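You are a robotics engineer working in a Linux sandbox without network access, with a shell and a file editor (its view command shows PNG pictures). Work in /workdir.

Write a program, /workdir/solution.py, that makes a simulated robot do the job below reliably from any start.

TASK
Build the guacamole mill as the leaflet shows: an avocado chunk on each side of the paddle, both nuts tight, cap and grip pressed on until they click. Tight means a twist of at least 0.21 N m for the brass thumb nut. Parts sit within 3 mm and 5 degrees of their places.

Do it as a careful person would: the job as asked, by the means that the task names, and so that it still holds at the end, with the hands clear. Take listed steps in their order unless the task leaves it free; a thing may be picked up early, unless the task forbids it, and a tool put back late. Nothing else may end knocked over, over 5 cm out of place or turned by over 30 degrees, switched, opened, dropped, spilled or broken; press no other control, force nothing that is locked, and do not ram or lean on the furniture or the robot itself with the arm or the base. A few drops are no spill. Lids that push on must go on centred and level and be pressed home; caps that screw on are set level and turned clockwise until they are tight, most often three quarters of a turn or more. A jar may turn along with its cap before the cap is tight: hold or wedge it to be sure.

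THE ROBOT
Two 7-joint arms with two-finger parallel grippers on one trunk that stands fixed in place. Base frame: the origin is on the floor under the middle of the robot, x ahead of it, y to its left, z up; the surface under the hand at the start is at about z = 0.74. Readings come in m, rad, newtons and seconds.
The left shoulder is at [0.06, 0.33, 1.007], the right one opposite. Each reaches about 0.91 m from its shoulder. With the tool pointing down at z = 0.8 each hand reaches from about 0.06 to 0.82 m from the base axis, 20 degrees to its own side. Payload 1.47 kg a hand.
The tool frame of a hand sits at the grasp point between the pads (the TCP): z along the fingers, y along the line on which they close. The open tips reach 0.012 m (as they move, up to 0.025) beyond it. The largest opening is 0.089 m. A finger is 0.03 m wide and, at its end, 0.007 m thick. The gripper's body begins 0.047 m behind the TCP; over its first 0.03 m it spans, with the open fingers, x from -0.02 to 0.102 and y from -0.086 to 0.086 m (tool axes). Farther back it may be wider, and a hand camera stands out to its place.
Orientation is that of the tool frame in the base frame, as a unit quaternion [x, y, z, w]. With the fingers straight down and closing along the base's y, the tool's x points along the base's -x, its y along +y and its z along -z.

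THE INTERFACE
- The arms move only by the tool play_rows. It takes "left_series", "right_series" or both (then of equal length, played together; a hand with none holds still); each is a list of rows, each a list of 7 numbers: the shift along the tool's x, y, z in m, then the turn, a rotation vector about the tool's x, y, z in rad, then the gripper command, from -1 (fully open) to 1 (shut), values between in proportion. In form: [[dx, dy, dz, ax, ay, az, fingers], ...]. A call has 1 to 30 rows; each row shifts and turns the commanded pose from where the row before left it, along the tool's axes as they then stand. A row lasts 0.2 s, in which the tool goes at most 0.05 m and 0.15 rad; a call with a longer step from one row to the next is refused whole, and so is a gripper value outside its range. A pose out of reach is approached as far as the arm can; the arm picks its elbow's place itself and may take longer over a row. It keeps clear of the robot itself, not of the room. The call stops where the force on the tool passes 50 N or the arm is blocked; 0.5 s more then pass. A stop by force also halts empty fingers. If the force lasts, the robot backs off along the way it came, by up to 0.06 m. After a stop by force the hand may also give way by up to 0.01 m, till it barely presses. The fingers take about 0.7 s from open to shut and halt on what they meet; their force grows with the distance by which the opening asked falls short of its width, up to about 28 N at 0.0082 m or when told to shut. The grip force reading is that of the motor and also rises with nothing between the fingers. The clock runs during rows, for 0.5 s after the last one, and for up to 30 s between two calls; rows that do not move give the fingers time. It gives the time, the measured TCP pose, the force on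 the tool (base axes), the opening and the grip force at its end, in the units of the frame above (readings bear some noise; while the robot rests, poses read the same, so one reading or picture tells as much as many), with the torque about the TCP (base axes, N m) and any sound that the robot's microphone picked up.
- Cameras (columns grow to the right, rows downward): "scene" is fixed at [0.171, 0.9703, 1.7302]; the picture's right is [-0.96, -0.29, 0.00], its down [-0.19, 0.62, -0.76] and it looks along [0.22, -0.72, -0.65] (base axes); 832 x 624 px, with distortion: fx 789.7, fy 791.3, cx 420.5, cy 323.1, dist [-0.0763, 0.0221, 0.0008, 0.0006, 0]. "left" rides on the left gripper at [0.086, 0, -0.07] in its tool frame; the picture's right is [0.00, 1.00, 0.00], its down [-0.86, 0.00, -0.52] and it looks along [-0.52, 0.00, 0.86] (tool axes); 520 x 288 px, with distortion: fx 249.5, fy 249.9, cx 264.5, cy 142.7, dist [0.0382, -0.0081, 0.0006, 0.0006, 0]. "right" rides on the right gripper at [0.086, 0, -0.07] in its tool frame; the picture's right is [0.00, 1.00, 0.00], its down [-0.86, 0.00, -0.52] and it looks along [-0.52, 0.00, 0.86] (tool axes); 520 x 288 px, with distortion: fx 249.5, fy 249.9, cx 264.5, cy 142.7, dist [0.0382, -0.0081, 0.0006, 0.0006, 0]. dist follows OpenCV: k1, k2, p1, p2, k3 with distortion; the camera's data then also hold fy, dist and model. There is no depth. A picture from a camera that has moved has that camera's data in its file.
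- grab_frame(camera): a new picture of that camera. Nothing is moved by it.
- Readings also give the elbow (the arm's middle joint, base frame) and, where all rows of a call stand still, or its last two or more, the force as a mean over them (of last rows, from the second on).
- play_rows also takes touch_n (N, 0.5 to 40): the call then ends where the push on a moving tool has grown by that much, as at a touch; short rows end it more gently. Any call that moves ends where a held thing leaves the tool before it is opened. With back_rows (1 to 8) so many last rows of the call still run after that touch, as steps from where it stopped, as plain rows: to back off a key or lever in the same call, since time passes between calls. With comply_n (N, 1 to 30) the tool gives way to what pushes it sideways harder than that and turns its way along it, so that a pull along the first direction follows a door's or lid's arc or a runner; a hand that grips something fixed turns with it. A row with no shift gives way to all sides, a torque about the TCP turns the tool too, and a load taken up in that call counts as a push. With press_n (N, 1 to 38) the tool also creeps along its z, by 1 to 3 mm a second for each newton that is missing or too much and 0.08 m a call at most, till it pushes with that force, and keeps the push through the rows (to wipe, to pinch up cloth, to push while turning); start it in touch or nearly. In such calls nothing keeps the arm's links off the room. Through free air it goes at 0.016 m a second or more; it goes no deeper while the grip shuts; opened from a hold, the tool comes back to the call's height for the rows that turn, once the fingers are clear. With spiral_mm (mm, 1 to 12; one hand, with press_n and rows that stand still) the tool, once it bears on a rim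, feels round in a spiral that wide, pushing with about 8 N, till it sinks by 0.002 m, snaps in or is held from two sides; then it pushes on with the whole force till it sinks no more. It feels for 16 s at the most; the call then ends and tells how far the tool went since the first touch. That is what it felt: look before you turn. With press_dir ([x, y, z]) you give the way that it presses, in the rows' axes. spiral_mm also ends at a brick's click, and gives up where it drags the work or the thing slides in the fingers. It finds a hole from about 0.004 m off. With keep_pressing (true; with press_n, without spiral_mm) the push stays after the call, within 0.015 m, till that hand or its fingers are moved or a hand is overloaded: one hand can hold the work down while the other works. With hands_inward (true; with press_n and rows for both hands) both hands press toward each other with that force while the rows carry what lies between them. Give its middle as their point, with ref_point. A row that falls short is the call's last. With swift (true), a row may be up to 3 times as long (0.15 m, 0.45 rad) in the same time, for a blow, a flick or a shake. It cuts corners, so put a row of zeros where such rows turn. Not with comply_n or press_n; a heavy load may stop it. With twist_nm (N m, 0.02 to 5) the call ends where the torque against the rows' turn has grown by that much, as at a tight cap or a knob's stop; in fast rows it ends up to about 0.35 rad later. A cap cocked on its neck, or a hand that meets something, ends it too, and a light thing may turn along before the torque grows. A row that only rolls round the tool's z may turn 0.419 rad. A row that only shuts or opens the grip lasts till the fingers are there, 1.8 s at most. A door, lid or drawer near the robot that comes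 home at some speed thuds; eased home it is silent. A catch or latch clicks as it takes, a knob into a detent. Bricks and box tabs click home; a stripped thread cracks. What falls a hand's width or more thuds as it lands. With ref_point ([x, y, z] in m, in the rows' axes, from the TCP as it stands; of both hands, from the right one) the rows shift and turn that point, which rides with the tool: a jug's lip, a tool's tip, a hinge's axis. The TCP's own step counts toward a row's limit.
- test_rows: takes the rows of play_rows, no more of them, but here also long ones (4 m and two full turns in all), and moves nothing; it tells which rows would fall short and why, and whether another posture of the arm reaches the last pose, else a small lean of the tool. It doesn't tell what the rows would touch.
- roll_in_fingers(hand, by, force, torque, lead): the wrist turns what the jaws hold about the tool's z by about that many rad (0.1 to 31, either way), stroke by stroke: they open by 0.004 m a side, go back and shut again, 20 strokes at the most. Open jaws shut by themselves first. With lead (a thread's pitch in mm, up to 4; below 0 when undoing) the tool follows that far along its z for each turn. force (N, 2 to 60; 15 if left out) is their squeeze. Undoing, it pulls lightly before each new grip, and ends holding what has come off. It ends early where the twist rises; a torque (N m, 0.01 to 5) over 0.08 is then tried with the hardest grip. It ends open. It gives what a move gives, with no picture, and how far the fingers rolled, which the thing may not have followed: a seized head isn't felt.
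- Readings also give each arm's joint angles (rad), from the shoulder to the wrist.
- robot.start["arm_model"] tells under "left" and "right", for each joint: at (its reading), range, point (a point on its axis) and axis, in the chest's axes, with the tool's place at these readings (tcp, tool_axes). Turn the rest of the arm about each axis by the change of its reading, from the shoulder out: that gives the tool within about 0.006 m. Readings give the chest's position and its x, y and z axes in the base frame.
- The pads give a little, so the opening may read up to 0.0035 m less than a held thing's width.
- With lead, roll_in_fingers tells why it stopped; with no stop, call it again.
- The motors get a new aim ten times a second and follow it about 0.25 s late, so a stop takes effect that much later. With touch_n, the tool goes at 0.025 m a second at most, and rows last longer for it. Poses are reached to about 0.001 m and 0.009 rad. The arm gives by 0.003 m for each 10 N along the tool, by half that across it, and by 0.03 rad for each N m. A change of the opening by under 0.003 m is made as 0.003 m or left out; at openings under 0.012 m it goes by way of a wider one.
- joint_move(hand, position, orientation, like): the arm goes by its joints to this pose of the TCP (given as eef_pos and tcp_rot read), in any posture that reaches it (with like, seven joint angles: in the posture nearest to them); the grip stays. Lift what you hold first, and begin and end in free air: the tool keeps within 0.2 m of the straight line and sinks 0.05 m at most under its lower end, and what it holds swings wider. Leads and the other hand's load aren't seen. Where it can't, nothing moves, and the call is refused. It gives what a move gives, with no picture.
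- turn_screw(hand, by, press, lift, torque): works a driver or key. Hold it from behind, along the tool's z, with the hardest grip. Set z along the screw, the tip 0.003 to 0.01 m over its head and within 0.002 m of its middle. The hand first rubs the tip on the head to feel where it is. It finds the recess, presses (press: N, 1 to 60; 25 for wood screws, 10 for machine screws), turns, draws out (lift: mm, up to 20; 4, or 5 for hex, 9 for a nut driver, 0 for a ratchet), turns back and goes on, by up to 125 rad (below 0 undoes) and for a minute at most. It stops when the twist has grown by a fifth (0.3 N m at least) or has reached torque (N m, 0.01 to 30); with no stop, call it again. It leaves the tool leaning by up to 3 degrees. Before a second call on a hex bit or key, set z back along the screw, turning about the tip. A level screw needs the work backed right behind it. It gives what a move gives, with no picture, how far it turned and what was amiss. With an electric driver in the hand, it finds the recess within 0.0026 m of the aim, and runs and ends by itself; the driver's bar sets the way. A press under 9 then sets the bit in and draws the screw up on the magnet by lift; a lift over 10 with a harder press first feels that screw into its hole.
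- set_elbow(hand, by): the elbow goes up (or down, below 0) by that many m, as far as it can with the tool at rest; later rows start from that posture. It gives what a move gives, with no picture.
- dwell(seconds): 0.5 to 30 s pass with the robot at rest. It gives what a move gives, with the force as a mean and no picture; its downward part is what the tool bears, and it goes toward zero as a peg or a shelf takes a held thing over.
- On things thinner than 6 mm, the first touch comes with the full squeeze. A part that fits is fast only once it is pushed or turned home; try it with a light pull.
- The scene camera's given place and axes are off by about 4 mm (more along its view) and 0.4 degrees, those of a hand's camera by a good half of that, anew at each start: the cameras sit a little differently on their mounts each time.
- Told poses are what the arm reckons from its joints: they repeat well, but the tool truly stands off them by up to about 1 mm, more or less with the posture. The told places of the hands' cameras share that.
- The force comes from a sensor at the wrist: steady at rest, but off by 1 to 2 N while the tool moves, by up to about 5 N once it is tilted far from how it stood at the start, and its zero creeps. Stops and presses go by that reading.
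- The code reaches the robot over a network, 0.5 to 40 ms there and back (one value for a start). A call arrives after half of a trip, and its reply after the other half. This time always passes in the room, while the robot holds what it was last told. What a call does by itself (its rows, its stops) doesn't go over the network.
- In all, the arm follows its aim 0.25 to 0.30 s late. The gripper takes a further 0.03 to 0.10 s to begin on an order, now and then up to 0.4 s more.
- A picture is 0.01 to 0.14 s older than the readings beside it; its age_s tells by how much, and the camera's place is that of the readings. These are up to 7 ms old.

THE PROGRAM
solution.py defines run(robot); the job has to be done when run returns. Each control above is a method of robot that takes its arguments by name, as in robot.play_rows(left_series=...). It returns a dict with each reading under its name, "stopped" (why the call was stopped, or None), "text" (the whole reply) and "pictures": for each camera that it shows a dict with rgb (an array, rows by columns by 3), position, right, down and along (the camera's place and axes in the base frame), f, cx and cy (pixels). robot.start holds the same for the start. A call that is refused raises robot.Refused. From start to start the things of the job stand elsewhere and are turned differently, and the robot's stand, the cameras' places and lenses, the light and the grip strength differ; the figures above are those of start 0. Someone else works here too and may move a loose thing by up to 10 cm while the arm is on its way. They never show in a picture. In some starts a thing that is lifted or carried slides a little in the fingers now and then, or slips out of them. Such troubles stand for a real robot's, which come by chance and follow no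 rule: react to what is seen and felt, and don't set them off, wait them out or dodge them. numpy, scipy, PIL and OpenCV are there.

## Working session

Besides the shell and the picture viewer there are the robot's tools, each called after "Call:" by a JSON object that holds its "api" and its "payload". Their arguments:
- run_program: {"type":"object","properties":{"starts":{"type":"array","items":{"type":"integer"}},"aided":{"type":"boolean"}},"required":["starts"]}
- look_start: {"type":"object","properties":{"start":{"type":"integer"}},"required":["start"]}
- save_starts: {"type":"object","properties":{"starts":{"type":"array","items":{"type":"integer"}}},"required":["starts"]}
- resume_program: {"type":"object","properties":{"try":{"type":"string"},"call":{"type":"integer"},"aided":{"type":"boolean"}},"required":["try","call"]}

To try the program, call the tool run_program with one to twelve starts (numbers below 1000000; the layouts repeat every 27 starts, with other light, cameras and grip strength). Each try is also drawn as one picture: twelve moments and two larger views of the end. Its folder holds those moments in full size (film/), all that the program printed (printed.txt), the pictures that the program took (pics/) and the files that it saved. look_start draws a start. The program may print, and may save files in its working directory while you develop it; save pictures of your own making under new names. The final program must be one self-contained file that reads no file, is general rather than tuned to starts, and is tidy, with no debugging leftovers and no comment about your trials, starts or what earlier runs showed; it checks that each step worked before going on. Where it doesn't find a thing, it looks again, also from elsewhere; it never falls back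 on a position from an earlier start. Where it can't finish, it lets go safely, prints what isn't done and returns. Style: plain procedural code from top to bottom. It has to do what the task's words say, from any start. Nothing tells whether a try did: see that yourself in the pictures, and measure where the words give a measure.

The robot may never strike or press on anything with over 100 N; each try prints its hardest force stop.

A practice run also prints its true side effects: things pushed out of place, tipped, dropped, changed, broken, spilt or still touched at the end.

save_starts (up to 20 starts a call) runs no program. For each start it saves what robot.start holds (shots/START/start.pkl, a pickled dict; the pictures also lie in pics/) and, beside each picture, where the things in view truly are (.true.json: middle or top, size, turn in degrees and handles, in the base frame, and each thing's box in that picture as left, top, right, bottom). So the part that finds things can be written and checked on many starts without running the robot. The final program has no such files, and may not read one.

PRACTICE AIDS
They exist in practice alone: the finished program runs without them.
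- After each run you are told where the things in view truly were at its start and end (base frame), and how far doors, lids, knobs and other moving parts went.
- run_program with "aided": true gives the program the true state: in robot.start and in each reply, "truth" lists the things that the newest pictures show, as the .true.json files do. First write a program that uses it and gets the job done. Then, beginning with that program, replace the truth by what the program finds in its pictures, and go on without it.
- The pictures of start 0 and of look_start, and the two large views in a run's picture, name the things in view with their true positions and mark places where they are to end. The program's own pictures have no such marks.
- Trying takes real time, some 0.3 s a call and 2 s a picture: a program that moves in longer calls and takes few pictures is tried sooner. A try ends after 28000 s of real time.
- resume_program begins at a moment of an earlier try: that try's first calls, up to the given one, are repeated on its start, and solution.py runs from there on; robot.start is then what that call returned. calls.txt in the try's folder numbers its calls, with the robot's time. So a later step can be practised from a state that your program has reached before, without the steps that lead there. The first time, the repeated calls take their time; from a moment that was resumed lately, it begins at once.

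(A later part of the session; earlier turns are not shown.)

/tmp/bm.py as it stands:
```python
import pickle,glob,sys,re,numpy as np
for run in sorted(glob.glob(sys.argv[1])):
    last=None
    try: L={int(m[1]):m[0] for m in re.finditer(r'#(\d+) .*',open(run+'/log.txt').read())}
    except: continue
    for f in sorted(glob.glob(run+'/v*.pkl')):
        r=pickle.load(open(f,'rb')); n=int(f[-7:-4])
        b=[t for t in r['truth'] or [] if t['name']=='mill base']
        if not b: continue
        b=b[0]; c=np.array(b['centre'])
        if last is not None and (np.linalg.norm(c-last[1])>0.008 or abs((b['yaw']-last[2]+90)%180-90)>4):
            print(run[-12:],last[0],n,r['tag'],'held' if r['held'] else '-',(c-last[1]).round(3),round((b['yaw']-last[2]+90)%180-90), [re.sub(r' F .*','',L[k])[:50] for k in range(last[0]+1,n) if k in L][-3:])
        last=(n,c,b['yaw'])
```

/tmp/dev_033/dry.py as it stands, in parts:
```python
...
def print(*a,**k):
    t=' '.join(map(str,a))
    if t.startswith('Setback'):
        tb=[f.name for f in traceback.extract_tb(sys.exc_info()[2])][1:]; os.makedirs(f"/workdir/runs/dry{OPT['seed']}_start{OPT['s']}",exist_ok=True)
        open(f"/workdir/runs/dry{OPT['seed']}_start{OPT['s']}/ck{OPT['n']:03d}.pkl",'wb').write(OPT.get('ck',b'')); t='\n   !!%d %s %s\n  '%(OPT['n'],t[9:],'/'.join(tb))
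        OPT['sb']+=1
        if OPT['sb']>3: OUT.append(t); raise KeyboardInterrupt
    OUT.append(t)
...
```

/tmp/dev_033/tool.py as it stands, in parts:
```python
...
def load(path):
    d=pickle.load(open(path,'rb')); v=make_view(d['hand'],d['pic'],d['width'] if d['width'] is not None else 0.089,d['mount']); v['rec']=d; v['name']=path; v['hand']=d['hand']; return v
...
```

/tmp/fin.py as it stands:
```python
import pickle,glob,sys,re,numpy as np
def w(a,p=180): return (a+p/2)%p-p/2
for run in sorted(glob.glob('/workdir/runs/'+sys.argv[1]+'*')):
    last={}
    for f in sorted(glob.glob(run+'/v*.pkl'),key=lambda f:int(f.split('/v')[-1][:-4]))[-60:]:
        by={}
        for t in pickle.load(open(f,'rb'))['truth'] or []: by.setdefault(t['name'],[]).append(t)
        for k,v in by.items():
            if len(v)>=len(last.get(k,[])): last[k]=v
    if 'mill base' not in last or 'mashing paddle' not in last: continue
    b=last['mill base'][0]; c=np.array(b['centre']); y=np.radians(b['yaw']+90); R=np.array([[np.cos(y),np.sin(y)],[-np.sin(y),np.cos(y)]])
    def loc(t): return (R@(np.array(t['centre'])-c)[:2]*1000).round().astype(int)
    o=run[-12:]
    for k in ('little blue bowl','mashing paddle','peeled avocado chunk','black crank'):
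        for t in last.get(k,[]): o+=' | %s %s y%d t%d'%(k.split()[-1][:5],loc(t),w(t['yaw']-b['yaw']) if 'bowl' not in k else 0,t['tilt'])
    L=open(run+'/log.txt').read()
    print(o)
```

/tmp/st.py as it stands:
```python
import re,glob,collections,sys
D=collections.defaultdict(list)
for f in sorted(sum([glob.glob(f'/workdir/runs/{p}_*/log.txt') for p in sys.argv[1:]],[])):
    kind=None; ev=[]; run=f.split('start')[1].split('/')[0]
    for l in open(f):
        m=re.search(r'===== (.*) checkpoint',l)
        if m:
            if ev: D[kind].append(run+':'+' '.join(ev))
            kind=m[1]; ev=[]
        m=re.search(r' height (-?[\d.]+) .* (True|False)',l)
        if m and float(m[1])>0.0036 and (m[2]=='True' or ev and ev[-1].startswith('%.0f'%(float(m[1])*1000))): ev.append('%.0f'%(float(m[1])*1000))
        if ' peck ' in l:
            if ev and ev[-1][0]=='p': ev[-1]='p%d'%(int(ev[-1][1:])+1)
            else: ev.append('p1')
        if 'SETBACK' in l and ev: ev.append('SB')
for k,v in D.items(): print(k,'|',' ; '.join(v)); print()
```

Call:
{"api": "run_program", "payload": {"starts": [324,335,336,338,342,350,325,329,346,340,344,331], "aided": true}}

```text
start 324: the program ran to its end; ended at 1700 s after 794 calls; force stops 0; side effects: none; picture: runs/033_start324/film.png
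truly, at the start (base frame, m): mill base middle [0.613, -0.152, 0.852], turned -90.0 degrees; little blue bowl middle [0.638, -0.371, 0.78], turned -90.0 degrees; long spacer middle [0.766, -0.459, 0.749], turned -95.0 degrees; short spacer middle [0.767, -0.59, 0.749], turned 89.0 degrees; long spacer middle [0.401, -0.397, 0.789], turned -180.0 degrees; short spacer middle [0.634, -0.501, 0.782], turned 100.0 degrees; hopper deck middle [0.632, 0.139, 0.767], turned -90.0 degrees; steel hopper middle [0.444, 0.269, 0.785], turned -15.0 degrees; sieve disc middle [0.41, 0.043, 0.761], turned 150.0 degrees; mashing paddle middle [0.529, -0.497, 0.816], turned -90.0 degrees; peeled avocado chunk middle [0.52, -0.352, 0.766], turned -90.0 degrees; peeled avocado chunk middle [0.45, -0.352, 0.766], turned -90.0 degrees; bearing bridge middle [0.493, -0.152, 0.768], turned -90.0 degrees; black crank middle [0.427, -0.083, 0.777], turned -90.0 degrees; brass thumb nut middle [0.637, -0.59, 0.752], turned -41.0 degrees; brass thumb nut middle [0.471, -0.555, 0.759], turned 18.0 degrees
truly, at the end (base frame, m): mill base middle [0.612, -0.152, 0.852], turned -89.0 degrees; little blue bowl middle [0.611, -0.151, 0.802], turned 16.0 degrees; short spacer middle [0.61, -0.06, 0.891], turned -171.0 degrees; short spacer middle [0.614, -0.244, 0.891], turned 150.0 degrees; hopper deck middle [0.612, -0.153, 0.855], turned -89.0 degrees; steel hopper middle [0.612, -0.152, 0.876], turned -55.0 degrees; sieve disc middle [0.613, -0.152, 0.856], turned 129.0 degrees; mashing paddle middle [0.613, -0.153, 0.914], turned -89.0 degrees; peeled avocado chunk middle [0.584, -0.153, 0.864], turned 92.0 degrees; bearing bridge middle [0.613, -0.153, 0.928], turned -89.0 degrees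; black crank middle [0.614, -0.186, 0.97], turned -88.0 degrees; brass thumb nut middle [0.614, -0.244, 0.942], turned -57.0 degrees; brass thumb nut middle [0.611, -0.06, 0.942], turned 166.0 degrees; brass shaft cap middle [0.613, -0.154, 0.977], turned -92.0 degrees; green crank grip middle [0.614, -0.217, 0.982], turned -74.0 degrees
Setback: the right hand was stopped in row 4 (right hand): the held thing left the tool; the commanded pose is now the measured one.
Setback: the short spacer is no longer where it was.
The mill is built.

start 335: the program ran to its end; ended at 1867 s after 864 calls; force stops 0; side effects: none; picture: runs/033_start335/film.png
truly, at the start (base frame, m): mill base middle [0.508, -0.06, 0.852], turned -90.0 degrees; little blue bowl middle [0.532, -0.28, 0.78], turned -90.0 degrees; long spacer middle [0.562, -0.39, 0.789], turned -90.0 degrees; short spacer middle [0.369, -0.317, 0.782], turned 116.0 degrees; long spacer middle [0.285, -0.364, 0.789], turned 60.0 degrees; short spacer middle [0.591, -0.489, 0.782], turned -24.0 degrees; hopper deck middle [0.528, 0.23, 0.767], turned -90.0 degrees; steel hopper middle [0.317, 0.379, 0.781], turned 97.0 degrees; sieve disc middle [0.342, 0.171, 0.761], turned -77.0 degrees; mashing paddle middle [0.422, -0.405, 0.816], turned -90.0 degrees; peeled avocado chunk middle [0.414, -0.26, 0.766], turned -90.0 degrees; peeled avocado chunk middle [0.344, -0.26, 0.766], turned -90.0 degrees; bearing bridge middle [0.388, -0.06, 0.768], turned -90.0 degrees; black crank middle [0.323, 0.009, 0.777], turned -90.0 degrees; brass thumb nut middle [0.475, -0.487, 0.759], turned 145.0 degrees; brass thumb nut middle [0.619, -0.41, 0.754], turned 65.0 degrees
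truly, at the end (base frame, m): mill base middle [0.508, -0.06, 0.852], turned -90.0 degrees; little blue bowl middle [0.51, -0.061, 0.802], turned 26.0 degrees; long spacer middle [0.508, 0.032, 0.811], turned 95.0 degrees; short spacer middle [0.508, 0.032, 0.891], turned 49.0 degrees; hopper deck middle [0.509, -0.061, 0.855], turned -90.0 degrees; steel hopper middle [0.51, -0.061, 0.876], turned 47.0 degrees; sieve disc middle [0.511, -0.061, 0.856], turned -92.0 degrees; mashing paddle middle [0.51, -0.061, 0.914], turned -92.0 degrees; peeled avocado chunk middle [0.541, -0.061, 0.864], turned -90.0 degrees; peeled avocado chunk middle [0.483, -0.061, 0.864], turned 90.0 degrees; bearing bridge middle [0.509, -0.06, 0.928], turned 90.0 degrees; black crank middle [0.508, -0.092, 0.971], turned -92.0 degrees; brass thumb nut middle [0.508, 0.032, 0.942], turned -38.0 degrees; brass thumb nut middle [0.508, -0.152, 0.942], turned -160.0 degrees; brass shaft cap middle [0.509, -0.061, 0.977], turned 75.0 degrees; green crank grip middle [0.507, -0.124, 0.984], turned 89.0 degrees
Setback: the left hand was stopped (left hand): the held thing left the tool; the commanded pose is now the measured one.
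Setback: the fingers did not close on the grip as they should.
Setback: the fingers did not close on the grip as they should.
Setback: the grip is no longer where it was.
Setback: the fingers did not close on the grip as they should.
Setback: the grip is no longer where it was.
The mill is built.

start 336: the program ran to its end; ended at 1856 s after 858 calls; force stops 0; side effects: none; picture: runs/033_start336/film.png
truly, at the start (base frame, m): mill base middle [0.565, -0.098, 0.852], turned -90.0 degrees; little blue bowl middle [0.59, -0.318, 0.78], turned -90.0 degrees; long spacer middle [0.66, -0.427, 0.789], turned 165.0 degrees; short spacer middle [0.711, -0.508, 0.749], turned 88.0 degrees; long spacer middle [0.452, -0.517, 0.789], turned 103.0 degrees; short spacer middle [0.355, -0.516, 0.782], turned -84.0 degrees; hopper deck middle [0.584, 0.192, 0.767], turned -90.0 degrees; steel hopper middle [0.376, 0.338, 0.782], turned -164.0 degrees; sieve disc middle [0.415, 0.107, 0.761], turned -90.0 degrees; mashing paddle middle [0.481, -0.443, 0.816], turned -90.0 degrees; peeled avocado chunk middle [0.472, -0.298, 0.766], turned -90.0 degrees; peeled avocado chunk middle [0.402, -0.298, 0.766], turned -90.0 degrees; bearing bridge middle [0.445, -0.098, 0.768], turned -90.0 degrees; black crank middle [0.38, -0.029, 0.777], turned -90.0 degrees; brass thumb nut middle [0.609, -0.455, 0.759], turned -3.0 degrees; brass thumb nut middle [0.398, -0.515, 0.759], turned 103.0 degrees
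truly, at the end (base frame, m): mill base middle [0.564, -0.096, 0.852], turned -91.0 degrees; little blue bowl middle [0.563, -0.094, 0.802], turned 14.0 degrees; short spacer middle [0.565, -0.003, 0.891], turned -173.0 degrees; short spacer middle [0.562, -0.187, 0.891], turned -58.0 degrees; hopper deck middle [0.564, -0.095, 0.855], turned -91.0 degrees; steel hopper middle [0.565, -0.095, 0.876], turned 168.0 degrees; sieve disc middle [0.565, -0.095, 0.856], turned -119.0 degrees; mashing paddle middle [0.564, -0.096, 0.914], turned -92.0 degrees; peeled avocado chunk middle [0.594, -0.096, 0.864], turned -91.0 degrees; peeled avocado chunk middle [0.538, -0.093, 0.864], turned 89.0 degrees; bearing bridge middle [0.563, -0.096, 0.928], turned -91.0 degrees; black crank middle [0.562, -0.13, 0.97], turned -92.0 degrees; brass thumb nut middle [0.563, -0.187, 0.942], turned 140.0 degrees; brass thumb nut middle [0.565, -0.004, 0.942], turned 177.0 degrees; brass shaft cap middle [0.563, -0.099, 0.977], turned -73.0 degrees; green crank grip middle [0.56, -0.162, 0.981], turned -78.0 degrees
The mill is built.

start 338: the program ran to its end; ended at 1637 s after 759 calls; force stops 0; side effects: none; picture: runs/033_start338/film.png
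truly, at the start (base frame, m): mill base middle [0.515, -0.1, 0.852], turned -90.0 degrees; little blue bowl middle [0.569, -0.298, 0.78], turned -88.0 degrees; long spacer middle [0.611, -0.406, 0.789], turned -79.0 degrees; short spacer middle [0.574, -0.521, 0.782], turned -28.0 degrees; long spacer middle [0.672, -0.449, 0.749], turned 90.0 degrees; short spacer middle [0.399, -0.525, 0.782], turned -21.0 degrees; hopper deck middle [0.535, 0.19, 0.767], turned -90.0 degrees; steel hopper middle [0.34, 0.278, 0.785], turned -106.0 degrees; sieve disc middle [0.31, 0.098, 0.761], turned -26.0 degrees; mashing paddle middle [0.43, -0.445, 0.816], turned -90.0 degrees; peeled avocado chunk middle [0.422, -0.3, 0.766], turned -90.0 degrees; peeled avocado chunk middle [0.352, -0.3, 0.766], turned -90.0 degrees; bearing bridge middle [0.395, -0.1, 0.768], turned -90.0 degrees; black crank middle [0.33, -0.031, 0.777], turned -90.0 degrees; brass thumb nut middle [0.305, -0.445, 0.759], turned -15.0 degrees; brass thumb nut middle [0.481, -0.544, 0.754], turned -175.0 degrees
truly, at the end (base frame, m): mill base middle [0.515, -0.1, 0.852], turned -90.0 degrees; little blue bowl middle [0.513, -0.099, 0.802], turned 2.0 degrees; short spacer middle [0.515, -0.008, 0.891], turned 13.0 degrees; short spacer middle [0.515, -0.192, 0.891], turned 32.0 degrees; hopper deck middle [0.515, -0.101, 0.855], turned -90.0 degrees; steel hopper middle [0.515, -0.102, 0.876], turned -118.0 degrees; sieve disc middle [0.516, -0.101, 0.856], turned -24.0 degrees; mashing paddle middle [0.516, -0.101, 0.914], turned -91.0 degrees; peeled avocado chunk middle [0.488, -0.102, 0.864], turned 90.0 degrees; bearing bridge middle [0.515, -0.1, 0.928], turned 91.0 degrees; black crank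 middle [0.516, -0.132, 0.971], turned -90.0 degrees; brass thumb nut middle [0.515, -0.008, 0.942], turned 135.0 degrees; brass thumb nut middle [0.515, -0.192, 0.942], turned -120.0 degrees; brass shaft cap middle [0.516, -0.101, 0.977], turned -175.0 degrees; green crank grip middle [0.515, -0.164, 0.984], turned -33.0 degrees; brown carton right bottom flap middle [0.365, 0.74, 0.744], turned to -0.0 degrees (shut 90.0, open 0.0)
truly, parts that move: brown carton right bottom flap turns from 90 (shut) to 0 (open) degrees: -0 at the start, -0 to -0 on the way, -0 at the end
Setback: the right hand was stopped in row 4 (right hand): the held thing left the tool; the commanded pose is now the measured one.
The mill is built.

start 342: the program ran to its end; ended at 1739 s after 801 calls; force stops 0; side effects: none; picture: runs/033_start342/film.png
truly, at the start (base frame, m): mill base middle [0.655, -0.1, 0.852], turned -90.0 degrees; little blue bowl middle [0.682, -0.32, 0.78], turned -90.0 degrees; long spacer middle [0.806, -0.417, 0.749], turned 90.0 degrees; short spacer middle [0.594, -0.565, 0.749], turned -175.0 degrees; long spacer middle [0.804, -0.449, 0.749], turned -96.0 degrees; short spacer middle [0.74, -0.529, 0.782], turned -84.0 degrees; hopper deck middle [0.674, 0.19, 0.767], turned -90.0 degrees; steel hopper middle [0.522, 0.269, 0.785], turned 3.0 degrees; sieve disc middle [0.504, 0.104, 0.761], turned -90.0 degrees; mashing paddle middle [0.572, -0.446, 0.816], turned -90.0 degrees; peeled avocado chunk middle [0.563, -0.301, 0.766], turned -90.0 degrees; peeled avocado chunk middle [0.493, -0.301, 0.766], turned -90.0 degrees; bearing bridge middle [0.535, -0.101, 0.768], turned -90.0 degrees; black crank middle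 [0.47, -0.032, 0.777], turned -90.0 degrees; brass thumb nut middle [0.497, -0.42, 0.759], turned 90.0 degrees; brass thumb nut middle [0.482, -0.51, 0.759], turned 149.0 degrees
truly, at the end (base frame, m): mill base middle [0.656, -0.102, 0.852], turned -90.0 degrees; little blue bowl middle [0.656, -0.101, 0.802], turned 18.0 degrees; short spacer middle [0.655, -0.195, 0.891], turned 159.0 degrees; short spacer middle [0.655, -0.011, 0.891], turned 14.0 degrees; hopper deck middle [0.655, -0.103, 0.855], turned 90.0 degrees; steel hopper middle [0.654, -0.103, 0.876], turned -57.0 degrees; sieve disc middle [0.655, -0.104, 0.856], turned -120.0 degrees; mashing paddle middle [0.655, -0.104, 0.914], turned -91.0 degrees; peeled avocado chunk middle [0.627, -0.104, 0.864], turned 92.0 degrees; bearing bridge middle [0.656, -0.103, 0.928], turned -90.0 degrees; black crank middle [0.655, -0.135, 0.971], turned -90.0 degrees; brass thumb nut middle [0.656, -0.01, 0.942], turned 162.0 degrees; brass thumb nut middle [0.656, -0.194, 0.942], turned -69.0 degrees; brass shaft cap middle [0.655, -0.104, 0.977], turned 76.0 degrees; green crank grip middle [0.655, -0.167, 0.983], turned -74.0 degrees
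Setback: there is no room to set the long spacer down as it is held.
Setback: there is no way to move the long spacer aside.
Setback: there is no room to set the long spacer down as it is held.
The mill is built.

start 350: the program ran to its end; ended at 1829 s after 825 calls; force stops 0; side effects: none; picture: runs/033_start350/film.png
truly, at the start (base frame, m): mill base middle [0.615, -0.05, 0.852], turned -90.0 degrees; little blue bowl middle [0.65, -0.256, 0.78], turned -105.0 degrees; long spacer middle [0.769, -0.341, 0.777], turned -179.0 degrees; short spacer middle [0.545, -0.302, 0.782], turned -73.0 degrees; long spacer middle [0.68, -0.43, 0.789], turned -118.0 degrees; short spacer middle [0.628, -0.466, 0.782], turned 44.0 degrees; hopper deck middle [0.635, 0.24, 0.767], turned -90.0 degrees; steel hopper middle [0.424, 0.343, 0.785], turned -144.0 degrees; sieve disc middle [0.428, 0.173, 0.761], turned 9.0 degrees; mashing paddle middle [0.53, -0.395, 0.816], turned -90.0 degrees; peeled avocado chunk middle [0.522, -0.25, 0.766], turned -90.0 degrees; peeled avocado chunk middle [0.452, -0.25, 0.766], turned -90.0 degrees; bearing bridge middle [0.495, -0.05, 0.768], turned -90.0 degrees; black crank middle [0.43, 0.019, 0.777], turned -90.0 degrees; brass thumb nut middle [0.41, -0.382, 0.759], turned 107.0 degrees; brass thumb nut middle [0.539, -0.494, 0.754], turned 180.0 degrees
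truly, at the end (base frame, m): mill base middle [0.615, -0.05, 0.852], turned -90.0 degrees; little blue bowl middle [0.614, -0.049, 0.802], turned 1.0 degrees; short spacer middle [0.616, -0.142, 0.891], turned -38.0 degrees; short spacer middle [0.615, 0.042, 0.891], turned 95.0 degrees; hopper deck middle [0.615, -0.051, 0.855], turned -90.0 degrees; steel hopper middle [0.616, -0.052, 0.876], turned -173.0 degrees; sieve disc middle [0.616, -0.051, 0.856], turned -8.0 degrees; mashing paddle middle [0.615, -0.051, 0.914], turned -90.0 degrees; peeled avocado chunk middle [0.587, -0.051, 0.864], turned 90.0 degrees; peeled avocado chunk middle [0.643, -0.05, 0.864], turned -87.0 degrees; bearing bridge middle [0.615, -0.051, 0.928], turned -90.0 degrees; black crank middle [0.615, -0.083, 0.971], turned -90.0 degrees; brass thumb nut middle [0.615, 0.042, 0.942], turned 164.0 degrees; brass thumb nut middle [0.615, -0.142, 0.942], turned 73.0 degrees; brass shaft cap middle [0.615, -0.052, 0.977], turned 21.0 degrees; green crank grip middle [0.615, -0.114, 0.983], turned 44.0 degrees
The mill is built.

start 325: the program ran to its end; ended at 1688 s after 791 calls; force stops 0; side effects: none; picture: runs/033_start325/film.png
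truly, at the start (base frame, m): mill base middle [0.564, -0.042, 0.852], turned -91.0 degrees; little blue bowl middle [0.586, -0.262, 0.78], turned -91.0 degrees; long spacer middle [0.652, -0.375, 0.789], turned 166.0 degrees; short spacer middle [0.38, -0.291, 0.782], turned -165.0 degrees; long spacer middle [0.439, -0.461, 0.789], turned -133.0 degrees; short spacer middle [0.481, -0.309, 0.782], turned -48.0 degrees; hopper deck middle [0.587, 0.248, 0.767], turned -91.0 degrees; steel hopper middle [0.418, 0.31, 0.785], turned -91.0 degrees; sieve disc middle [0.416, 0.165, 0.761], turned -91.0 degrees; mashing paddle middle [0.474, -0.386, 0.816], turned -91.0 degrees; peeled avocado chunk middle [0.468, -0.241, 0.766], turned -91.0 degrees; peeled avocado chunk middle [0.398, -0.24, 0.766], turned -91.0 degrees; bearing bridge middle [0.444, -0.04, 0.768], turned -91.0 degrees; black crank middle [0.38, 0.029, 0.777], turned -91.0 degrees; brass thumb nut middle [0.326, -0.333, 0.752], turned 25.0 degrees; brass thumb nut middle [0.558, -0.404, 0.759], turned -177.0 degrees
truly, at the end (base frame, m): mill base middle [0.563, -0.042, 0.852], turned -90.0 degrees; little blue bowl middle [0.564, -0.041, 0.802], turned -22.0 degrees; long spacer middle [0.564, 0.049, 0.811], turned -65.0 degrees; short spacer middle [0.564, 0.05, 0.891], turned -30.0 degrees; hopper deck middle [0.564, -0.042, 0.855], turned 89.0 degrees; steel hopper middle [0.565, -0.041, 0.876], turned -106.0 degrees; mashing paddle middle [0.565, -0.042, 0.914], turned -89.0 degrees; peeled avocado chunk middle [0.536, -0.041, 0.864], turned 89.0 degrees; bearing bridge middle [0.564, -0.042, 0.928], turned -90.0 degrees; black crank middle [0.565, -0.076, 0.97], turned -88.0 degrees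; brass thumb nut middle [0.562, -0.134, 0.942], turned 26.0 degrees; brass thumb nut middle [0.564, 0.05, 0.942], turned -43.0 degrees; brass shaft cap middle [0.564, -0.044, 0.977], turned -122.0 degrees; green crank grip middle [0.565, -0.107, 0.982], turned -34.0 degrees
Setback: there is no way to move the cap aside.
The mill is built.

start 329: the program ran to its end; ended at 1802 s after 780 calls; force stops 0; side effects: none; picture: runs/033_start329/film.png
truly, at the start (base frame, m): mill base middle [0.465, -0.05, 0.852], turned -90.0 degrees; little blue bowl middle [0.49, -0.27, 0.78], turned -90.0 degrees; long spacer middle [0.58, -0.362, 0.777], turned -94.0 degrees; short spacer middle [0.415, -0.47, 0.782], turned -26.0 degrees; long spacer middle [0.338, -0.321, 0.789], turned 76.0 degrees; short spacer middle [0.247, -0.24, 0.782], turned -133.0 degrees; hopper deck middle [0.485, 0.24, 0.767], turned -90.0 degrees; steel hopper middle [0.284, 0.344, 0.785], turned 158.0 degrees; sieve disc middle [0.315, 0.155, 0.761], turned -90.0 degrees; mashing paddle middle [0.38, -0.395, 0.816], turned -90.0 degrees; peeled avocado chunk middle [0.371, -0.25, 0.766], turned -90.0 degrees; peeled avocado chunk middle [0.301, -0.25, 0.766], turned -90.0 degrees; bearing bridge middle [0.345, -0.05, 0.768], turned -90.0 degrees; black crank middle [0.28, 0.019, 0.777], turned -90.0 degrees; brass thumb nut middle [0.426, -0.406, 0.759], turned -110.0 degrees; brass thumb nut middle [0.269, -0.491, 0.75], turned -100.0 degrees
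truly, at the end (base frame, m): mill base middle [0.465, -0.05, 0.852], turned -90.0 degrees; little blue bowl middle [0.464, -0.05, 0.802], turned 9.0 degrees; short spacer middle [0.464, 0.042, 0.891], turned 57.0 degrees; long spacer middle [0.464, 0.041, 0.811], turned 100.0 degrees; hopper deck middle [0.465, -0.051, 0.855], turned -89.0 degrees; steel hopper middle [0.465, -0.052, 0.876], turned 113.0 degrees; sieve disc middle [0.466, -0.051, 0.856], turned -100.0 degrees; mashing paddle middle [0.466, -0.052, 0.914], turned -89.0 degrees; peeled avocado chunk middle [0.495, -0.051, 0.864], turned -89.0 degrees; peeled avocado chunk middle [0.438, -0.052, 0.864], turned 93.0 degrees; bearing bridge middle [0.465, -0.051, 0.928], turned -89.0 degrees; black crank middle [0.466, -0.083, 0.97], turned -90.0 degrees; brass thumb nut middle [0.466, -0.142, 0.942], turned -51.0 degrees; brass thumb nut middle [0.464, 0.042, 0.942], turned -82.0 degrees; brass shaft cap middle [0.466, -0.052, 0.977], turned -177.0 degrees; green crank grip middle [0.466, -0.115, 0.983], turned -43.0 degrees
The mill is built.

start 346: the program ran to its end; ended at 2262 s after 1093 calls; force stops 0; side effects: none; picture: runs/033_start346/film.png
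truly, at the start (base frame, m): mill base middle [0.565, -0.15, 0.852], turned -90.0 degrees; little blue bowl middle [0.59, -0.37, 0.78], turned -90.0 degrees; long spacer middle [0.712, -0.427, 0.777], turned -77.0 degrees; short spacer middle [0.482, -0.619, 0.749], turned 179.0 degrees; long spacer middle [0.659, -0.624, 0.749], turned 5.0 degrees; short spacer middle [0.523, -0.562, 0.782], turned 138.0 degrees; hopper deck middle [0.585, 0.14, 0.767], turned -90.0 degrees; steel hopper middle [0.416, 0.267, 0.785], turned 99.0 degrees; sieve disc middle [0.386, 0.08, 0.761], turned 128.0 degrees; mashing paddle middle [0.48, -0.495, 0.816], turned -90.0 degrees; peeled avocado chunk middle [0.471, -0.35, 0.766], turned -90.0 degrees; peeled avocado chunk middle [0.401, -0.35, 0.766], turned -90.0 degrees; bearing bridge middle [0.445, -0.15, 0.768], turned -90.0 degrees; black crank middle [0.38, -0.081, 0.777], turned -90.0 degrees; brass thumb nut middle [0.436, -0.554, 0.759], turned -85.0 degrees; brass thumb nut middle [0.382, -0.452, 0.759], turned 11.0 degrees
truly, at the end (base frame, m): mill base middle [0.577, -0.141, 0.852], turned -85.0 degrees; little blue bowl middle [0.577, -0.14, 0.802], turned 22.0 degrees; short spacer middle [0.585, -0.233, 0.891], turned -77.0 degrees; short spacer middle [0.569, -0.049, 0.891], turned -112.0 degrees; hopper deck middle [0.577, -0.142, 0.855], turned -85.0 degrees; steel hopper middle [0.577, -0.141, 0.876], turned 58.0 degrees; sieve disc middle [0.577, -0.139, 0.856], turned 89.0 degrees; mashing paddle middle [0.577, -0.142, 0.914], turned -87.0 degrees; peeled avocado chunk middle [0.55, -0.143, 0.864], turned 96.0 degrees; bearing bridge middle [0.576, -0.142, 0.928], turned -85.0 degrees; black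 crank middle [0.58, -0.175, 0.969], turned -85.0 degrees; brass thumb nut middle [0.585, -0.233, 0.942], turned 68.0 degrees; brass thumb nut middle [0.569, -0.049, 0.942], turned 99.0 degrees; brass shaft cap middle [0.577, -0.144, 0.977], turned -29.0 degrees; green crank grip middle [0.583, -0.207, 0.981], turned 43.0 degrees; brown carton right bottom flap middle [0.415, 0.69, 0.744], turned to -0.0 degrees (shut 90.0, open 0.0)
truly, parts that move: brown carton back bottom flap turns from 90 (shut) to 0 (open) degrees: 0 at the start, 0 to 0 on the way, 0 at the end; brown carton right bottom flap turns from 90 (shut) to 0 (open) degrees: -0 at the start, -0 to -0 on the way, -0 at the end
Setback: the fingers did not close on the long spacer as they should.
Setback: the fingers did not close on the long spacer as they should.
Setback: the right hand was stopped in row 12 (right hand): the held thing left the tool; the commanded pose is now the measured one.
Setback: the chunk does not go into its place.
Setback: there is no way to move the grip aside.
Setback: there is no way to move the grip aside.
Setback: there is no way to move the grip aside.
Setback: the right hand was short of its goal.
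Setback: the right hand was short of its goal.
Setback: the right hand was short of its goal.
The mill is built.

start 340: the program ran to its end; ended at 1699 s after 769 calls; force stops 0; side effects: none; picture: runs/033_start340/film.png
truly, at the start (base frame, m): mill base middle [0.565, -0.05, 0.852], turned -90.0 degrees; little blue bowl middle [0.59, -0.27, 0.78], turned -90.0 degrees; long spacer middle [0.682, -0.194, 0.777], turned -6.0 degrees; short spacer middle [0.356, -0.346, 0.782], turned -46.0 degrees; long spacer middle [0.525, -0.369, 0.789], turned 159.0 degrees; short spacer middle [0.514, -0.518, 0.749], turned 177.0 degrees; hopper deck middle [0.585, 0.24, 0.767], turned -90.0 degrees; steel hopper middle [0.415, 0.3, 0.785], turned -90.0 degrees; sieve disc middle [0.415, 0.155, 0.761], turned -90.0 degrees; mashing paddle middle [0.48, -0.395, 0.816], turned -90.0 degrees; peeled avocado chunk middle [0.472, -0.25, 0.766], turned -90.0 degrees; peeled avocado chunk middle [0.402, -0.25, 0.766], turned -90.0 degrees; bearing bridge middle [0.445, -0.05, 0.768], turned -90.0 degrees; black crank middle [0.38, 0.019, 0.777], turned -90.0 degrees; brass thumb nut middle [0.679, -0.434, 0.752], turned -143.0 degrees; brass thumb nut middle [0.372, -0.446, 0.759], turned 138.0 degrees
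truly, at the end (base frame, m): mill base middle [0.564, -0.05, 0.852], turned -90.0 degrees; little blue bowl middle [0.566, -0.05, 0.802], turned -15.0 degrees; long spacer middle [0.563, 0.042, 0.811], turned 10.0 degrees; short spacer middle [0.564, 0.042, 0.891], turned -42.0 degrees; short spacer middle [0.564, -0.142, 0.891], turned -172.0 degrees; hopper deck middle [0.563, -0.051, 0.855], turned 90.0 degrees; steel hopper middle [0.563, -0.052, 0.876], turned -106.0 degrees; sieve disc middle [0.564, -0.052, 0.856], turned -98.0 degrees; mashing paddle middle [0.564, -0.051, 0.914], turned -91.0 degrees; peeled avocado chunk middle [0.592, -0.051, 0.864], turned -90.0 degrees; peeled avocado chunk middle [0.537, -0.051, 0.864], turned 90.0 degrees; bearing bridge middle [0.563, -0.051, 0.928], turned -90.0 degrees; black crank middle [0.564, -0.083, 0.971], turned -90.0 degrees; brass thumb nut middle [0.564, -0.142, 0.942], turned 43.0 degrees; brass thumb nut middle [0.564, 0.042, 0.942], turned -160.0 degrees; brass shaft cap middle [0.564, -0.052, 0.977], turned -136.0 degrees
The mill is built.

start 344: the program ran to its end; ended at 1774 s after 788 calls; force stops 0; side effects: none; picture: runs/033_start344/film.png
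truly, at the start (base frame, m): mill base middle [0.515, -0.1, 0.852], turned -90.0 degrees; little blue bowl middle [0.54, -0.32, 0.78], turned -90.0 degrees; long spacer middle [0.669, -0.352, 0.777], turned -178.0 degrees; short spacer middle [0.591, -0.573, 0.749], turned -7.0 degrees; long spacer middle [0.381, -0.371, 0.789], turned 153.0 degrees; short spacer middle [0.549, -0.561, 0.75], turned 168.0 degrees; hopper deck middle [0.535, 0.19, 0.767], turned -90.0 degrees; steel hopper middle [0.348, 0.318, 0.785], turned 147.0 degrees; sieve disc middle [0.334, 0.135, 0.761], turned 75.0 degrees; mashing paddle middle [0.43, -0.445, 0.816], turned -90.0 degrees; peeled avocado chunk middle [0.422, -0.3, 0.766], turned -90.0 degrees; peeled avocado chunk middle [0.352, -0.3, 0.766], turned -90.0 degrees; bearing bridge middle [0.395, -0.1, 0.768], turned -90.0 degrees; black crank middle [0.33, -0.031, 0.777], turned -90.0 degrees; brass thumb nut middle [0.281, -0.337, 0.752], turned -125.0 degrees; brass thumb nut middle [0.321, -0.517, 0.759], turned 110.0 degrees
truly, at the end (base frame, m): mill base middle [0.515, -0.099, 0.852], turned -90.0 degrees; little blue bowl middle [0.514, -0.099, 0.802], turned 15.0 degrees; short spacer middle [0.515, -0.006, 0.891], turned 128.0 degrees; long spacer middle [0.515, -0.007, 0.811], turned -167.0 degrees; hopper deck middle [0.516, -0.098, 0.855], turned -90.0 degrees; steel hopper middle [0.515, -0.099, 0.876], turned 120.0 degrees; sieve disc middle [0.516, -0.099, 0.856], turned 59.0 degrees; mashing paddle middle [0.516, -0.099, 0.914], turned -89.0 degrees; peeled avocado chunk middle [0.546, -0.099, 0.864], turned -90.0 degrees; peeled avocado chunk middle [0.488, -0.1, 0.864], turned 94.0 degrees;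 bearing bridge middle [0.516, -0.099, 0.928], turned -90.0 degrees; black crank middle [0.517, -0.131, 0.97], turned -88.0 degrees; brass thumb nut middle [0.516, -0.191, 0.942], turned -159.0 degrees; brass thumb nut middle [0.515, -0.007, 0.942], turned 167.0 degrees; brass shaft cap middle [0.516, -0.1, 0.977], turned -25.0 degrees; green crank grip middle [0.518, -0.163, 0.983], turned 107.0 degrees
The mill is built.

start 331: the program ran to its end; ended at 1645 s after 749 calls; force stops 0; side effects: none; picture: runs/033_start331/film.png
truly, at the start (base frame, m): mill base middle [0.615, -0.05, 0.852], turned -90.0 degrees; little blue bowl middle [0.64, -0.27, 0.78], turned -90.0 degrees; long spacer middle [0.749, -0.305, 0.777], turned -47.0 degrees; short spacer middle [0.423, -0.432, 0.782], turned -33.0 degrees; long spacer middle [0.7, -0.46, 0.789], turned -161.0 degrees; short spacer middle [0.636, -0.459, 0.782], turned 44.0 degrees; hopper deck middle [0.635, 0.24, 0.767], turned -90.0 degrees; steel hopper middle [0.431, 0.337, 0.785], turned -98.0 degrees; sieve disc middle [0.423, 0.155, 0.761], turned -77.0 degrees; mashing paddle middle [0.53, -0.395, 0.816], turned -90.0 degrees; peeled avocado chunk middle [0.522, -0.25, 0.766], turned -90.0 degrees; peeled avocado chunk middle [0.452, -0.25, 0.766], turned -90.0 degrees; bearing bridge middle [0.495, -0.05, 0.768], turned -90.0 degrees; black crank middle [0.43, 0.019, 0.777], turned -90.0 degrees; brass thumb nut middle [0.449, -0.339, 0.759], turned -19.0 degrees; brass thumb nut middle [0.38, -0.329, 0.749], turned 80.0 degrees
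truly, at the end (base frame, m): mill base middle [0.616, -0.049, 0.852], turned -90.0 degrees; little blue bowl middle [0.615, -0.049, 0.802], turned 13.0 degrees; long spacer middle [0.616, 0.042, 0.811], turned -18.0 degrees; short spacer middle [0.615, 0.042, 0.891], turned 96.0 degrees; hopper deck middle [0.616, -0.049, 0.855], turned -90.0 degrees; steel hopper middle [0.615, -0.05, 0.876], turned -126.0 degrees; sieve disc middle [0.616, -0.049, 0.856], turned -75.0 degrees; mashing paddle middle [0.616, -0.049, 0.914], turned -91.0 degrees; peeled avocado chunk middle [0.587, -0.049, 0.864], turned 92.0 degrees; peeled avocado chunk middle [0.644, -0.048, 0.864], turned -88.0 degrees; bearing bridge middle [0.616, -0.049, 0.928], turned -90.0 degrees; black crank middle [0.615, -0.082, 0.97], turned -90.0 degrees; brass thumb nut middle [0.616, 0.043, 0.942], turned 42.0 degrees; brass thumb nut middle [0.616, -0.141, 0.942], turned 137.0 degrees; brass shaft cap middle [0.615, -0.051, 0.977], turned 120.0 degrees; green crank grip middle [0.615, -0.114, 0.982], turned 106.0 degrees
Setback: there is no way to move the nut aside.
Setback: there is no way to move the nut aside.
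The mill is built.
```

```bash
cd /workdir; python3 /tmp/fin.py 033; python3 /tmp/bm.py '/workdir/runs/033*'; grep -n SETBACK runs/033_*/log.txt | cut -c10-150; grep -c "pop" runs/033_*/log.txt | tr '\n' ' '; python3 /tmp/st.py 033 | tail -30
```

```text
033_start324 | bowl [-1  1] y0 t0 | paddl [ 1 -1] y0 t1 | chunk [30 -1] y0 t0 | chunk [-28  -1] y1 t0 | crank [  1 -34] y1 t3
033_start325 | bowl [1 1] y0 t0 | paddl [2 0] y1 t2 | chunk [31  1] y-1 t0 | chunk [-27   1] y-1 t0 | crank [  2 -34] y2 t4
033_start329 | bowl [-1  0] y0 t0 | paddl [ 1 -2] y1 t0 | chunk [30 -1] y1 t0 | chunk [-27  -2] y3 t0 | crank [  1 -33] y0 t3
033_start331 | bowl [-1  0] y0 t0 | paddl [0 0] y-1 t1 | chunk [-29   0] y2 t0 | chunk [28  1] y2 t0 | crank [ -1 -33] y0 t3
033_start335 | bowl [ 2 -1] y0 t0 | paddl [ 2 -1] y-2 t1 | chunk [33 -1] y0 t0 | chunk [-25  -1] y0 t0 | crank [  0 -32] y-2 t2
033_start336 | bowl [-1  2] y0 t0 | paddl [0 0] y-1 t2 | chunk [30  1] y0 t0 | chunk [-26   3] y0 t0 | crank [ -1 -34] y-1 t4
033_start338 | bowl [-2  1] y0 t0 | paddl [ 1 -1] y-1 t0 | chunk [29 -1] y0 t0 | chunk [-27  -2] y0 t0 | crank [  1 -32] y0 t2
033_start340 | bowl [2 0] y0 t0 | paddl [ 0 -1] y-1 t0 | chunk [28 -1] y0 t0 | chunk [-27  -1] y0 t0 | crank [  0 -33] y0 t2
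033_start342 | bowl [0 1] y0 t0 | paddl [-1 -2] y-1 t0 | chunk [-29  -2] y2 t0 | chunk [28 -1] y1 t0 | crank [ -1 -33] y0 t2
033_start344 | bowl [-1  0] y0 t0 | paddl [1 0] y1 t1 | chunk [31  0] y0 t0 | chunk [-27  -1] y4 t0 | crank [  2 -32] y2 t3
033_start346 | bowl [0 1] y0 t0 | paddl [ 0 -1] y4 t2 | chunk [30  1] y2 t0 | chunk [-27   0] y1 t0 | crank [  0 -34] y0 t5
033_start350 | bowl [-1  1] y0 t0 | paddl [ 0 -1] y0 t0 | chunk [-28  -1] y0 t0 | chunk [28  0] y3 t0 | crank [  0 -33] y0 t2
033_start346 85 0 cap - [0.012 0.009 0.   ] 5 []
start324/log.txt:640: 753.4 SETBACK the right hand was stopped in row 4 (right hand): the held thing left the tool; the commanded pose is now
start324/log.txt:682: 790.6 SETBACK the short spacer is no longer where it was 
start325/log.txt:1186:1566.9 SETBACK there is no way to move the cap aside 
start331/log.txt:795: 890.3 SETBACK there is no way to move the nut aside 
start331/log.txt:819: 917.0 SETBACK there is no way to move the nut aside 
start335/log.txt:338: 400.9 SETBACK the left hand was stopped (left hand): the held thing left the tool; the commanded pose is now the measur
start335/log.txt:1088:1482.4 SETBACK the fingers did not close on the grip as they should 
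start335/log.txt:1131:1534.2 SETBACK the fingers did not close on the grip as they should 
start335/log.txt:1168:1571.4 SETBACK the grip is no longer where it was 
start335/log.txt:1212:1625.8 SETBACK the fingers did not close on the grip as they should 
start335/log.txt:1249:1664.8 SETBACK the grip is no longer where it was 
start338/log.txt:934:1155.8 SETBACK the right hand was stopped in row 4 (right hand): the held thing left the tool; the commanded pose is now
start342/log.txt:83:  90.8 SETBACK there is no room to set the long spacer down as it is held 
start342/log.txt:117: 139.6 SETBACK there is no way to move the long spacer aside 
start342/log.txt:159: 193.0 SETBACK there is no room to set the long spacer down as it is held 
start346/log.txt:254: 268.9 SETBACK the fingers did not close on the long spacer as they should 
start346/log.txt:278: 299.8 SETBACK the fingers did not close on the long spacer as they should 
start346/log.txt:711: 817.8 SETBACK the right hand was stopped in row 12 (right hand): the held thing left the tool; the commanded pose is no
start346/log.txt:729: 838.1 SETBACK the chunk does not go into its place 
start346/log.txt:1188:1548.7 SETBACK there is no way to move the grip aside 
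start346/log.txt:1222:1597.1 SETBACK there is no way to move the grip aside 
start346/log.txt:1256:1645.4 SETBACK there is no way to move the grip aside 
start346/log.txt:1447:1866.8 SETBACK the right hand was short of its goal 
start346/log.txt:1515:1955.3 SETBACK the right hand was short of its goal 
start346/log.txt:1583:2046.4 SETBACK the right hand was short of its goal 
runs/033_start324/log.txt:0 runs/033_start325/log.txt:0 runs/033_start329/log.txt:0 runs/033_start331/log.txt:0 runs/033_start335/log.txt:0 runs/033_start336/log.txt:0 runs/033_start338/log.txt:0 runs/033_start340/log.txt:0 runs/033_start342/log.txt:0 runs/033_start344/log.txt:0 runs/033_start346/log.txt:0 runs/033_start350/log.txt:0 long spacer | 324:30 ; 325:19 ; 336:63 ; 336:116 116 p2 ; 338:70 ; 340:21 ; 342:141 141 ; 346:177 177 p19

bridge | 324:13 ; 325:7 ; 335:7 7 7 ; 336:29 28 p2 13 13 13 p34 6 ; 340:26 14 14 ; 344:29 14 14 14 p12 ; 346:14 14 ; 350:14 14

nut | 324:6 ; 324:13 6 ; 325:13 13 p17 4 ; 325:14 13 p1 6 ; 329:7 ; 329:14 6 ; 331:7 ; 331:7 ; 335:14 10 ; 335:7 ; 336:15 15 p4 7 ; 336:7 ; 338:6 ; 338:14 14 p3 6 ; 340:7 ; 340:7 ; 342:15 15 p6 7 ; 342:14 7 ; 344:7 ; 344:14 6 ; 346:7 ; 346:7 ; 350:7 ; 350:7

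deck | 325:86 84 ; 331:86 ; 336:86 ; 342:37 ; 344:85 75 ; 346:86 ; 350:85

short spacer | 325:12 ; 329:29 29 p1 ; 331:28 28 p2 ; 331:13 ; 336:30 30 p23 ; 336:89 89 p16 73 73 ; 338:28 28 p7 ; 340:91 91 p3 ; 342:91 91 p3 ; 344:88 73 ; 346:74 ; 350:28 12

grip | 325:16 ; 346:16 14 13 7

cap | 325:7

crank | 338:5 5

hopper | 342:17 17 p2

chunk | 346:10 8 7 SB
```

```bash
cd /workdir; cat > /tmp/tl.py <<'E'
import pickle,glob,sys,re,numpy as np
for run in sorted(glob.glob('/workdir/runs/'+sys.argv[1]+'*')):
    o=run[-8:]; prev=None; seq=[]
    for f in sorted(glob.glob(run+'/v*.pkl'),key=lambda f:int(f.split('/v')[-1][:-4]))[-75:]:
        r=pickle.load(open(f,'rb')); T={t['name']:t for t in r['truth'] or []}
        if r['tag'] not in('crank','grip','cap','nut') or not all(k in T for k in('mashing paddle','mill base','steel hopper')): continue
        b=np.array(T['mill base']['centre']); p=T['mashing paddle']; c=T.get('black crank')
        s='%s p%.1f h%+.1f'%(r['tag'][:2],p['tilt'],(T['steel hopper']['centre'][1]-b[1])*1000)+(' c%.1f'%c['tilt'] if c and c['centre'][2]>0.95 else '')
        if s[2:]!=(prev or '')[2:]: seq.append(s)
        prev=s
    print(o,' | '.join(seq))
E
python3 /tmp/tl.py 033; python3 - <<'E'
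import pickle
r=pickle.load(open(sorted(__import__('glob').glob('/workdir/runs/033_start346/v10*.pkl'))[-1],'rb'))
for t in r['truth']: print({k:v for k,v in t.items() if k!='box'})
E
```

```text
start324 nu p0.0 h+0.0 | cr p0.0 h+0.0 c0.0 | cr p1.0 h+0.0 c6.0 | ca p1.0 h+0.0 c3.0 | gr p1.0 h+0.0 c2.0 | cr p1.0 h+0.0 c3.0
start325 nu p1.0 h+1.0 | nu p1.0 h+0.0 | nu p1.0 h+1.0 | cr p1.0 h+1.0 c1.0 | cr p2.0 h+1.0 c6.0 | gr p2.0 h+1.0 c7.0 | ca p2.0 h+1.0 c4.0 | gr p2.0 h+1.0 c2.0 | cr p2.0 h+1.0 c4.0
start329 nu p0.0 h-1.0 | nu p0.0 h-2.0 | cr p0.0 h-2.0 c1.0 | cr p0.0 h-2.0 c5.0 | ca p0.0 h-2.0 c3.0 | gr p0.0 h-2.0 c2.0 | cr p0.0 h-2.0 c3.0
start331 nu p0.0 h+0.0 | nu p0.0 h-1.0 | cr p0.0 h-1.0 c1.0 | cr p1.0 h-1.0 c6.0 | ca p1.0 h-1.0 c3.0 | gr p1.0 h-1.0 c2.0 | cr p1.0 h-1.0 c3.0
start335 nu p1.0 h-1.0 | cr p1.0 h-1.0 c0.0 | cr p1.0 h-1.0 c4.0 | gr p1.0 h-1.0 c5.0 | ca p1.0 h-1.0 c2.0 | gr p1.0 h-1.0 c1.0 | cr p1.0 h-1.0 c2.0
start336 nu p1.0 h+1.0 | nu p0.0 h+0.0 | nu p2.0 h+0.0 | nu p2.0 h+1.0 | cr p2.0 h+1.0 c1.0 | cr p2.0 h+1.0 c7.0 | ca p2.0 h+1.0 c4.0 | gr p2.0 h+1.0 c2.0 | cr p2.0 h+1.0 c4.0
start338 nu p1.0 h-2.0 | cr p1.0 h-2.0 c8.0 | cr p0.0 h-2.0 c6.0 | ca p0.0 h-2.0 c2.0 | gr p0.0 h-2.0 c1.0 | cr p0.0 h-2.0 c2.0
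start340 nu p0.0 h-2.0 | nu p0.0 h-1.0 | nu p0.0 h-2.0 | nu p0.0 h-1.0 | nu p0.0 h-2.0 | cr p0.0 h-2.0 c0.0 | cr p0.0 h-2.0 c5.0 | ca p0.0 h-2.0 c2.0
start342 nu p0.0 h-2.0 | nu p0.0 h-1.0 | nu p0.0 h-2.0 | nu p0.0 h-1.0 | cr p0.0 h-1.0 c0.0 | cr p0.0 h-1.0 c5.0 | ca p0.0 h-1.0 c2.0
start344 nu p0.0 h+0.0 | nu p0.0 h+1.0 | nu p0.0 h+0.0 | nu p0.0 h+1.0 | nu p0.0 h+0.0 | cr p0.0 h+0.0 c0.0 | cr p0.0 h+0.0 c5.0 | gr p1.0 h+0.0 c5.0 | ca p1.0 h+0.0 c3.0 | gr p0.0 h+0.0 c2.0 | cr p1.0 h+0.0 c3.0
start346 gr p1.0 h-2.0 c5.0 | gr p2.0 h+0.0 c7.0 | gr p2.0 h+0.0 c4.0 | gr p2.0 h+0.0 c1.0
start350 nu p1.0 h-2.0 | nu p1.0 h-1.0 | nu p1.0 h-2.0 | nu p1.0 h-1.0 | nu p1.0 h-2.0 | cr p1.0 h-2.0 c0.0 | cr p1.0 h-2.0 c5.0 | ca p0.0 h-2.0 c2.0 | gr p0.0 h-2.0 c1.0 | cr p0.0 h-2.0 c2.0
{'name': 'mill base', 'centre': [0.577, -0.141, 0.852], 'size': [0.23, 0.15, 0.199], 'yaw': -85.0, 'tilt': 0, 'foot_top_z': [0.752, 0.951]}
{'name': 'little blue bowl', 'centre': [0.577, -0.14, 0.802], 'size': [0.126, 0.123, 0.056], 'yaw': 22.0, 'tilt': 0, 'foot_top_z': [0.774, 0.83]}
{'name': 'long spacer', 'centre': [0.569, -0.049, 0.811], 'size': [0.02, 0.02, 0.075], 'yaw': -38.0, 'tilt': 0, 'foot_top_z': [0.774, 0.849]}
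{'name': 'short spacer', 'centre': [0.585, -0.233, 0.891], 'size': [0.02, 0.02, 0.06], 'yaw': -77.0, 'tilt': 180, 'foot_top_z': [0.861, 0.921]}
{'name': 'long spacer', 'centre': [0.585, -0.233, 0.811], 'size': [0.02, 0.02, 0.075], 'yaw': 173.0, 'tilt': 180, 'foot_top_z': [0.774, 0.849]}
{'name': 'short spacer', 'centre': [0.569, -0.049, 0.891], 'size': [0.02, 0.02, 0.06], 'yaw': -112.0, 'tilt': 0, 'foot_top_z': [0.861, 0.921]}
{'name': 'hopper deck', 'centre': [0.577, -0.142, 0.855], 'size': [0.224, 0.144, 0.012], 'yaw': -85.0, 'tilt': 0, 'foot_top_z': [0.849, 0.861]}
{'name': 'steel hopper', 'centre': [0.577, -0.141, 0.876], 'size': [0.128, 0.128, 0.066], 'yaw': 58.0, 'tilt': 0, 'foot_top_z': [0.843, 0.909]}
{'name': 'sieve disc', 'centre': [0.577, -0.139, 0.856], 'size': [0.1, 0.1, 0.019], 'yaw': 89.0, 'tilt': 0, 'foot_top_z': [0.847, 0.866]}
{'name': 'peeled avocado chunk', 'centre': [0.607, -0.137, 0.864], 'size': [0.042, 0.029, 0.029], 'yaw': -83.0, 'tilt': 0, 'foot_top_z': [0.85, 0.879]}
{'name': 'peeled avocado chunk', 'centre': [0.55, -0.143, 0.864], 'size': [0.042, 0.029, 0.029], 'yaw': 96.0, 'tilt': 0, 'foot_top_z': [0.85, 0.879]}
{'name': 'bearing bridge', 'centre': [0.576, -0.142, 0.928], 'size': [0.22, 0.03, 0.014], 'yaw': -85.0, 'tilt': 0, 'foot_top_z': [0.921, 0.935]}
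{'name': 'black crank', 'centre': [0.58, -0.175, 0.969], 'size': [0.088, 0.024, 0.032], 'yaw': -85.0, 'tilt': 5, 'foot_top_z': [0.95, 0.989]}
{'name': 'brass thumb nut', 'centre': [0.585, -0.233, 0.942], 'size': [0.03, 0.03, 0.014], 'yaw': 68.0, 'tilt': 0, 'foot_top_z': [0.935, 0.949]}
{'name': 'brass thumb nut', 'centre': [0.569, -0.049, 0.942], 'size': [0.03, 0.03, 0.014], 'yaw': 99.0, 'tilt': 0, 'foot_top_z': [0.935, 0.949]}
{'name': 'brass shaft cap', 'centre': [0.577, -0.144, 0.977], 'size': [0.019, 0.019, 0.018], 'yaw': -29.0, 'tilt': 2, 'foot_top_z': [0.968, 0.987]}
```

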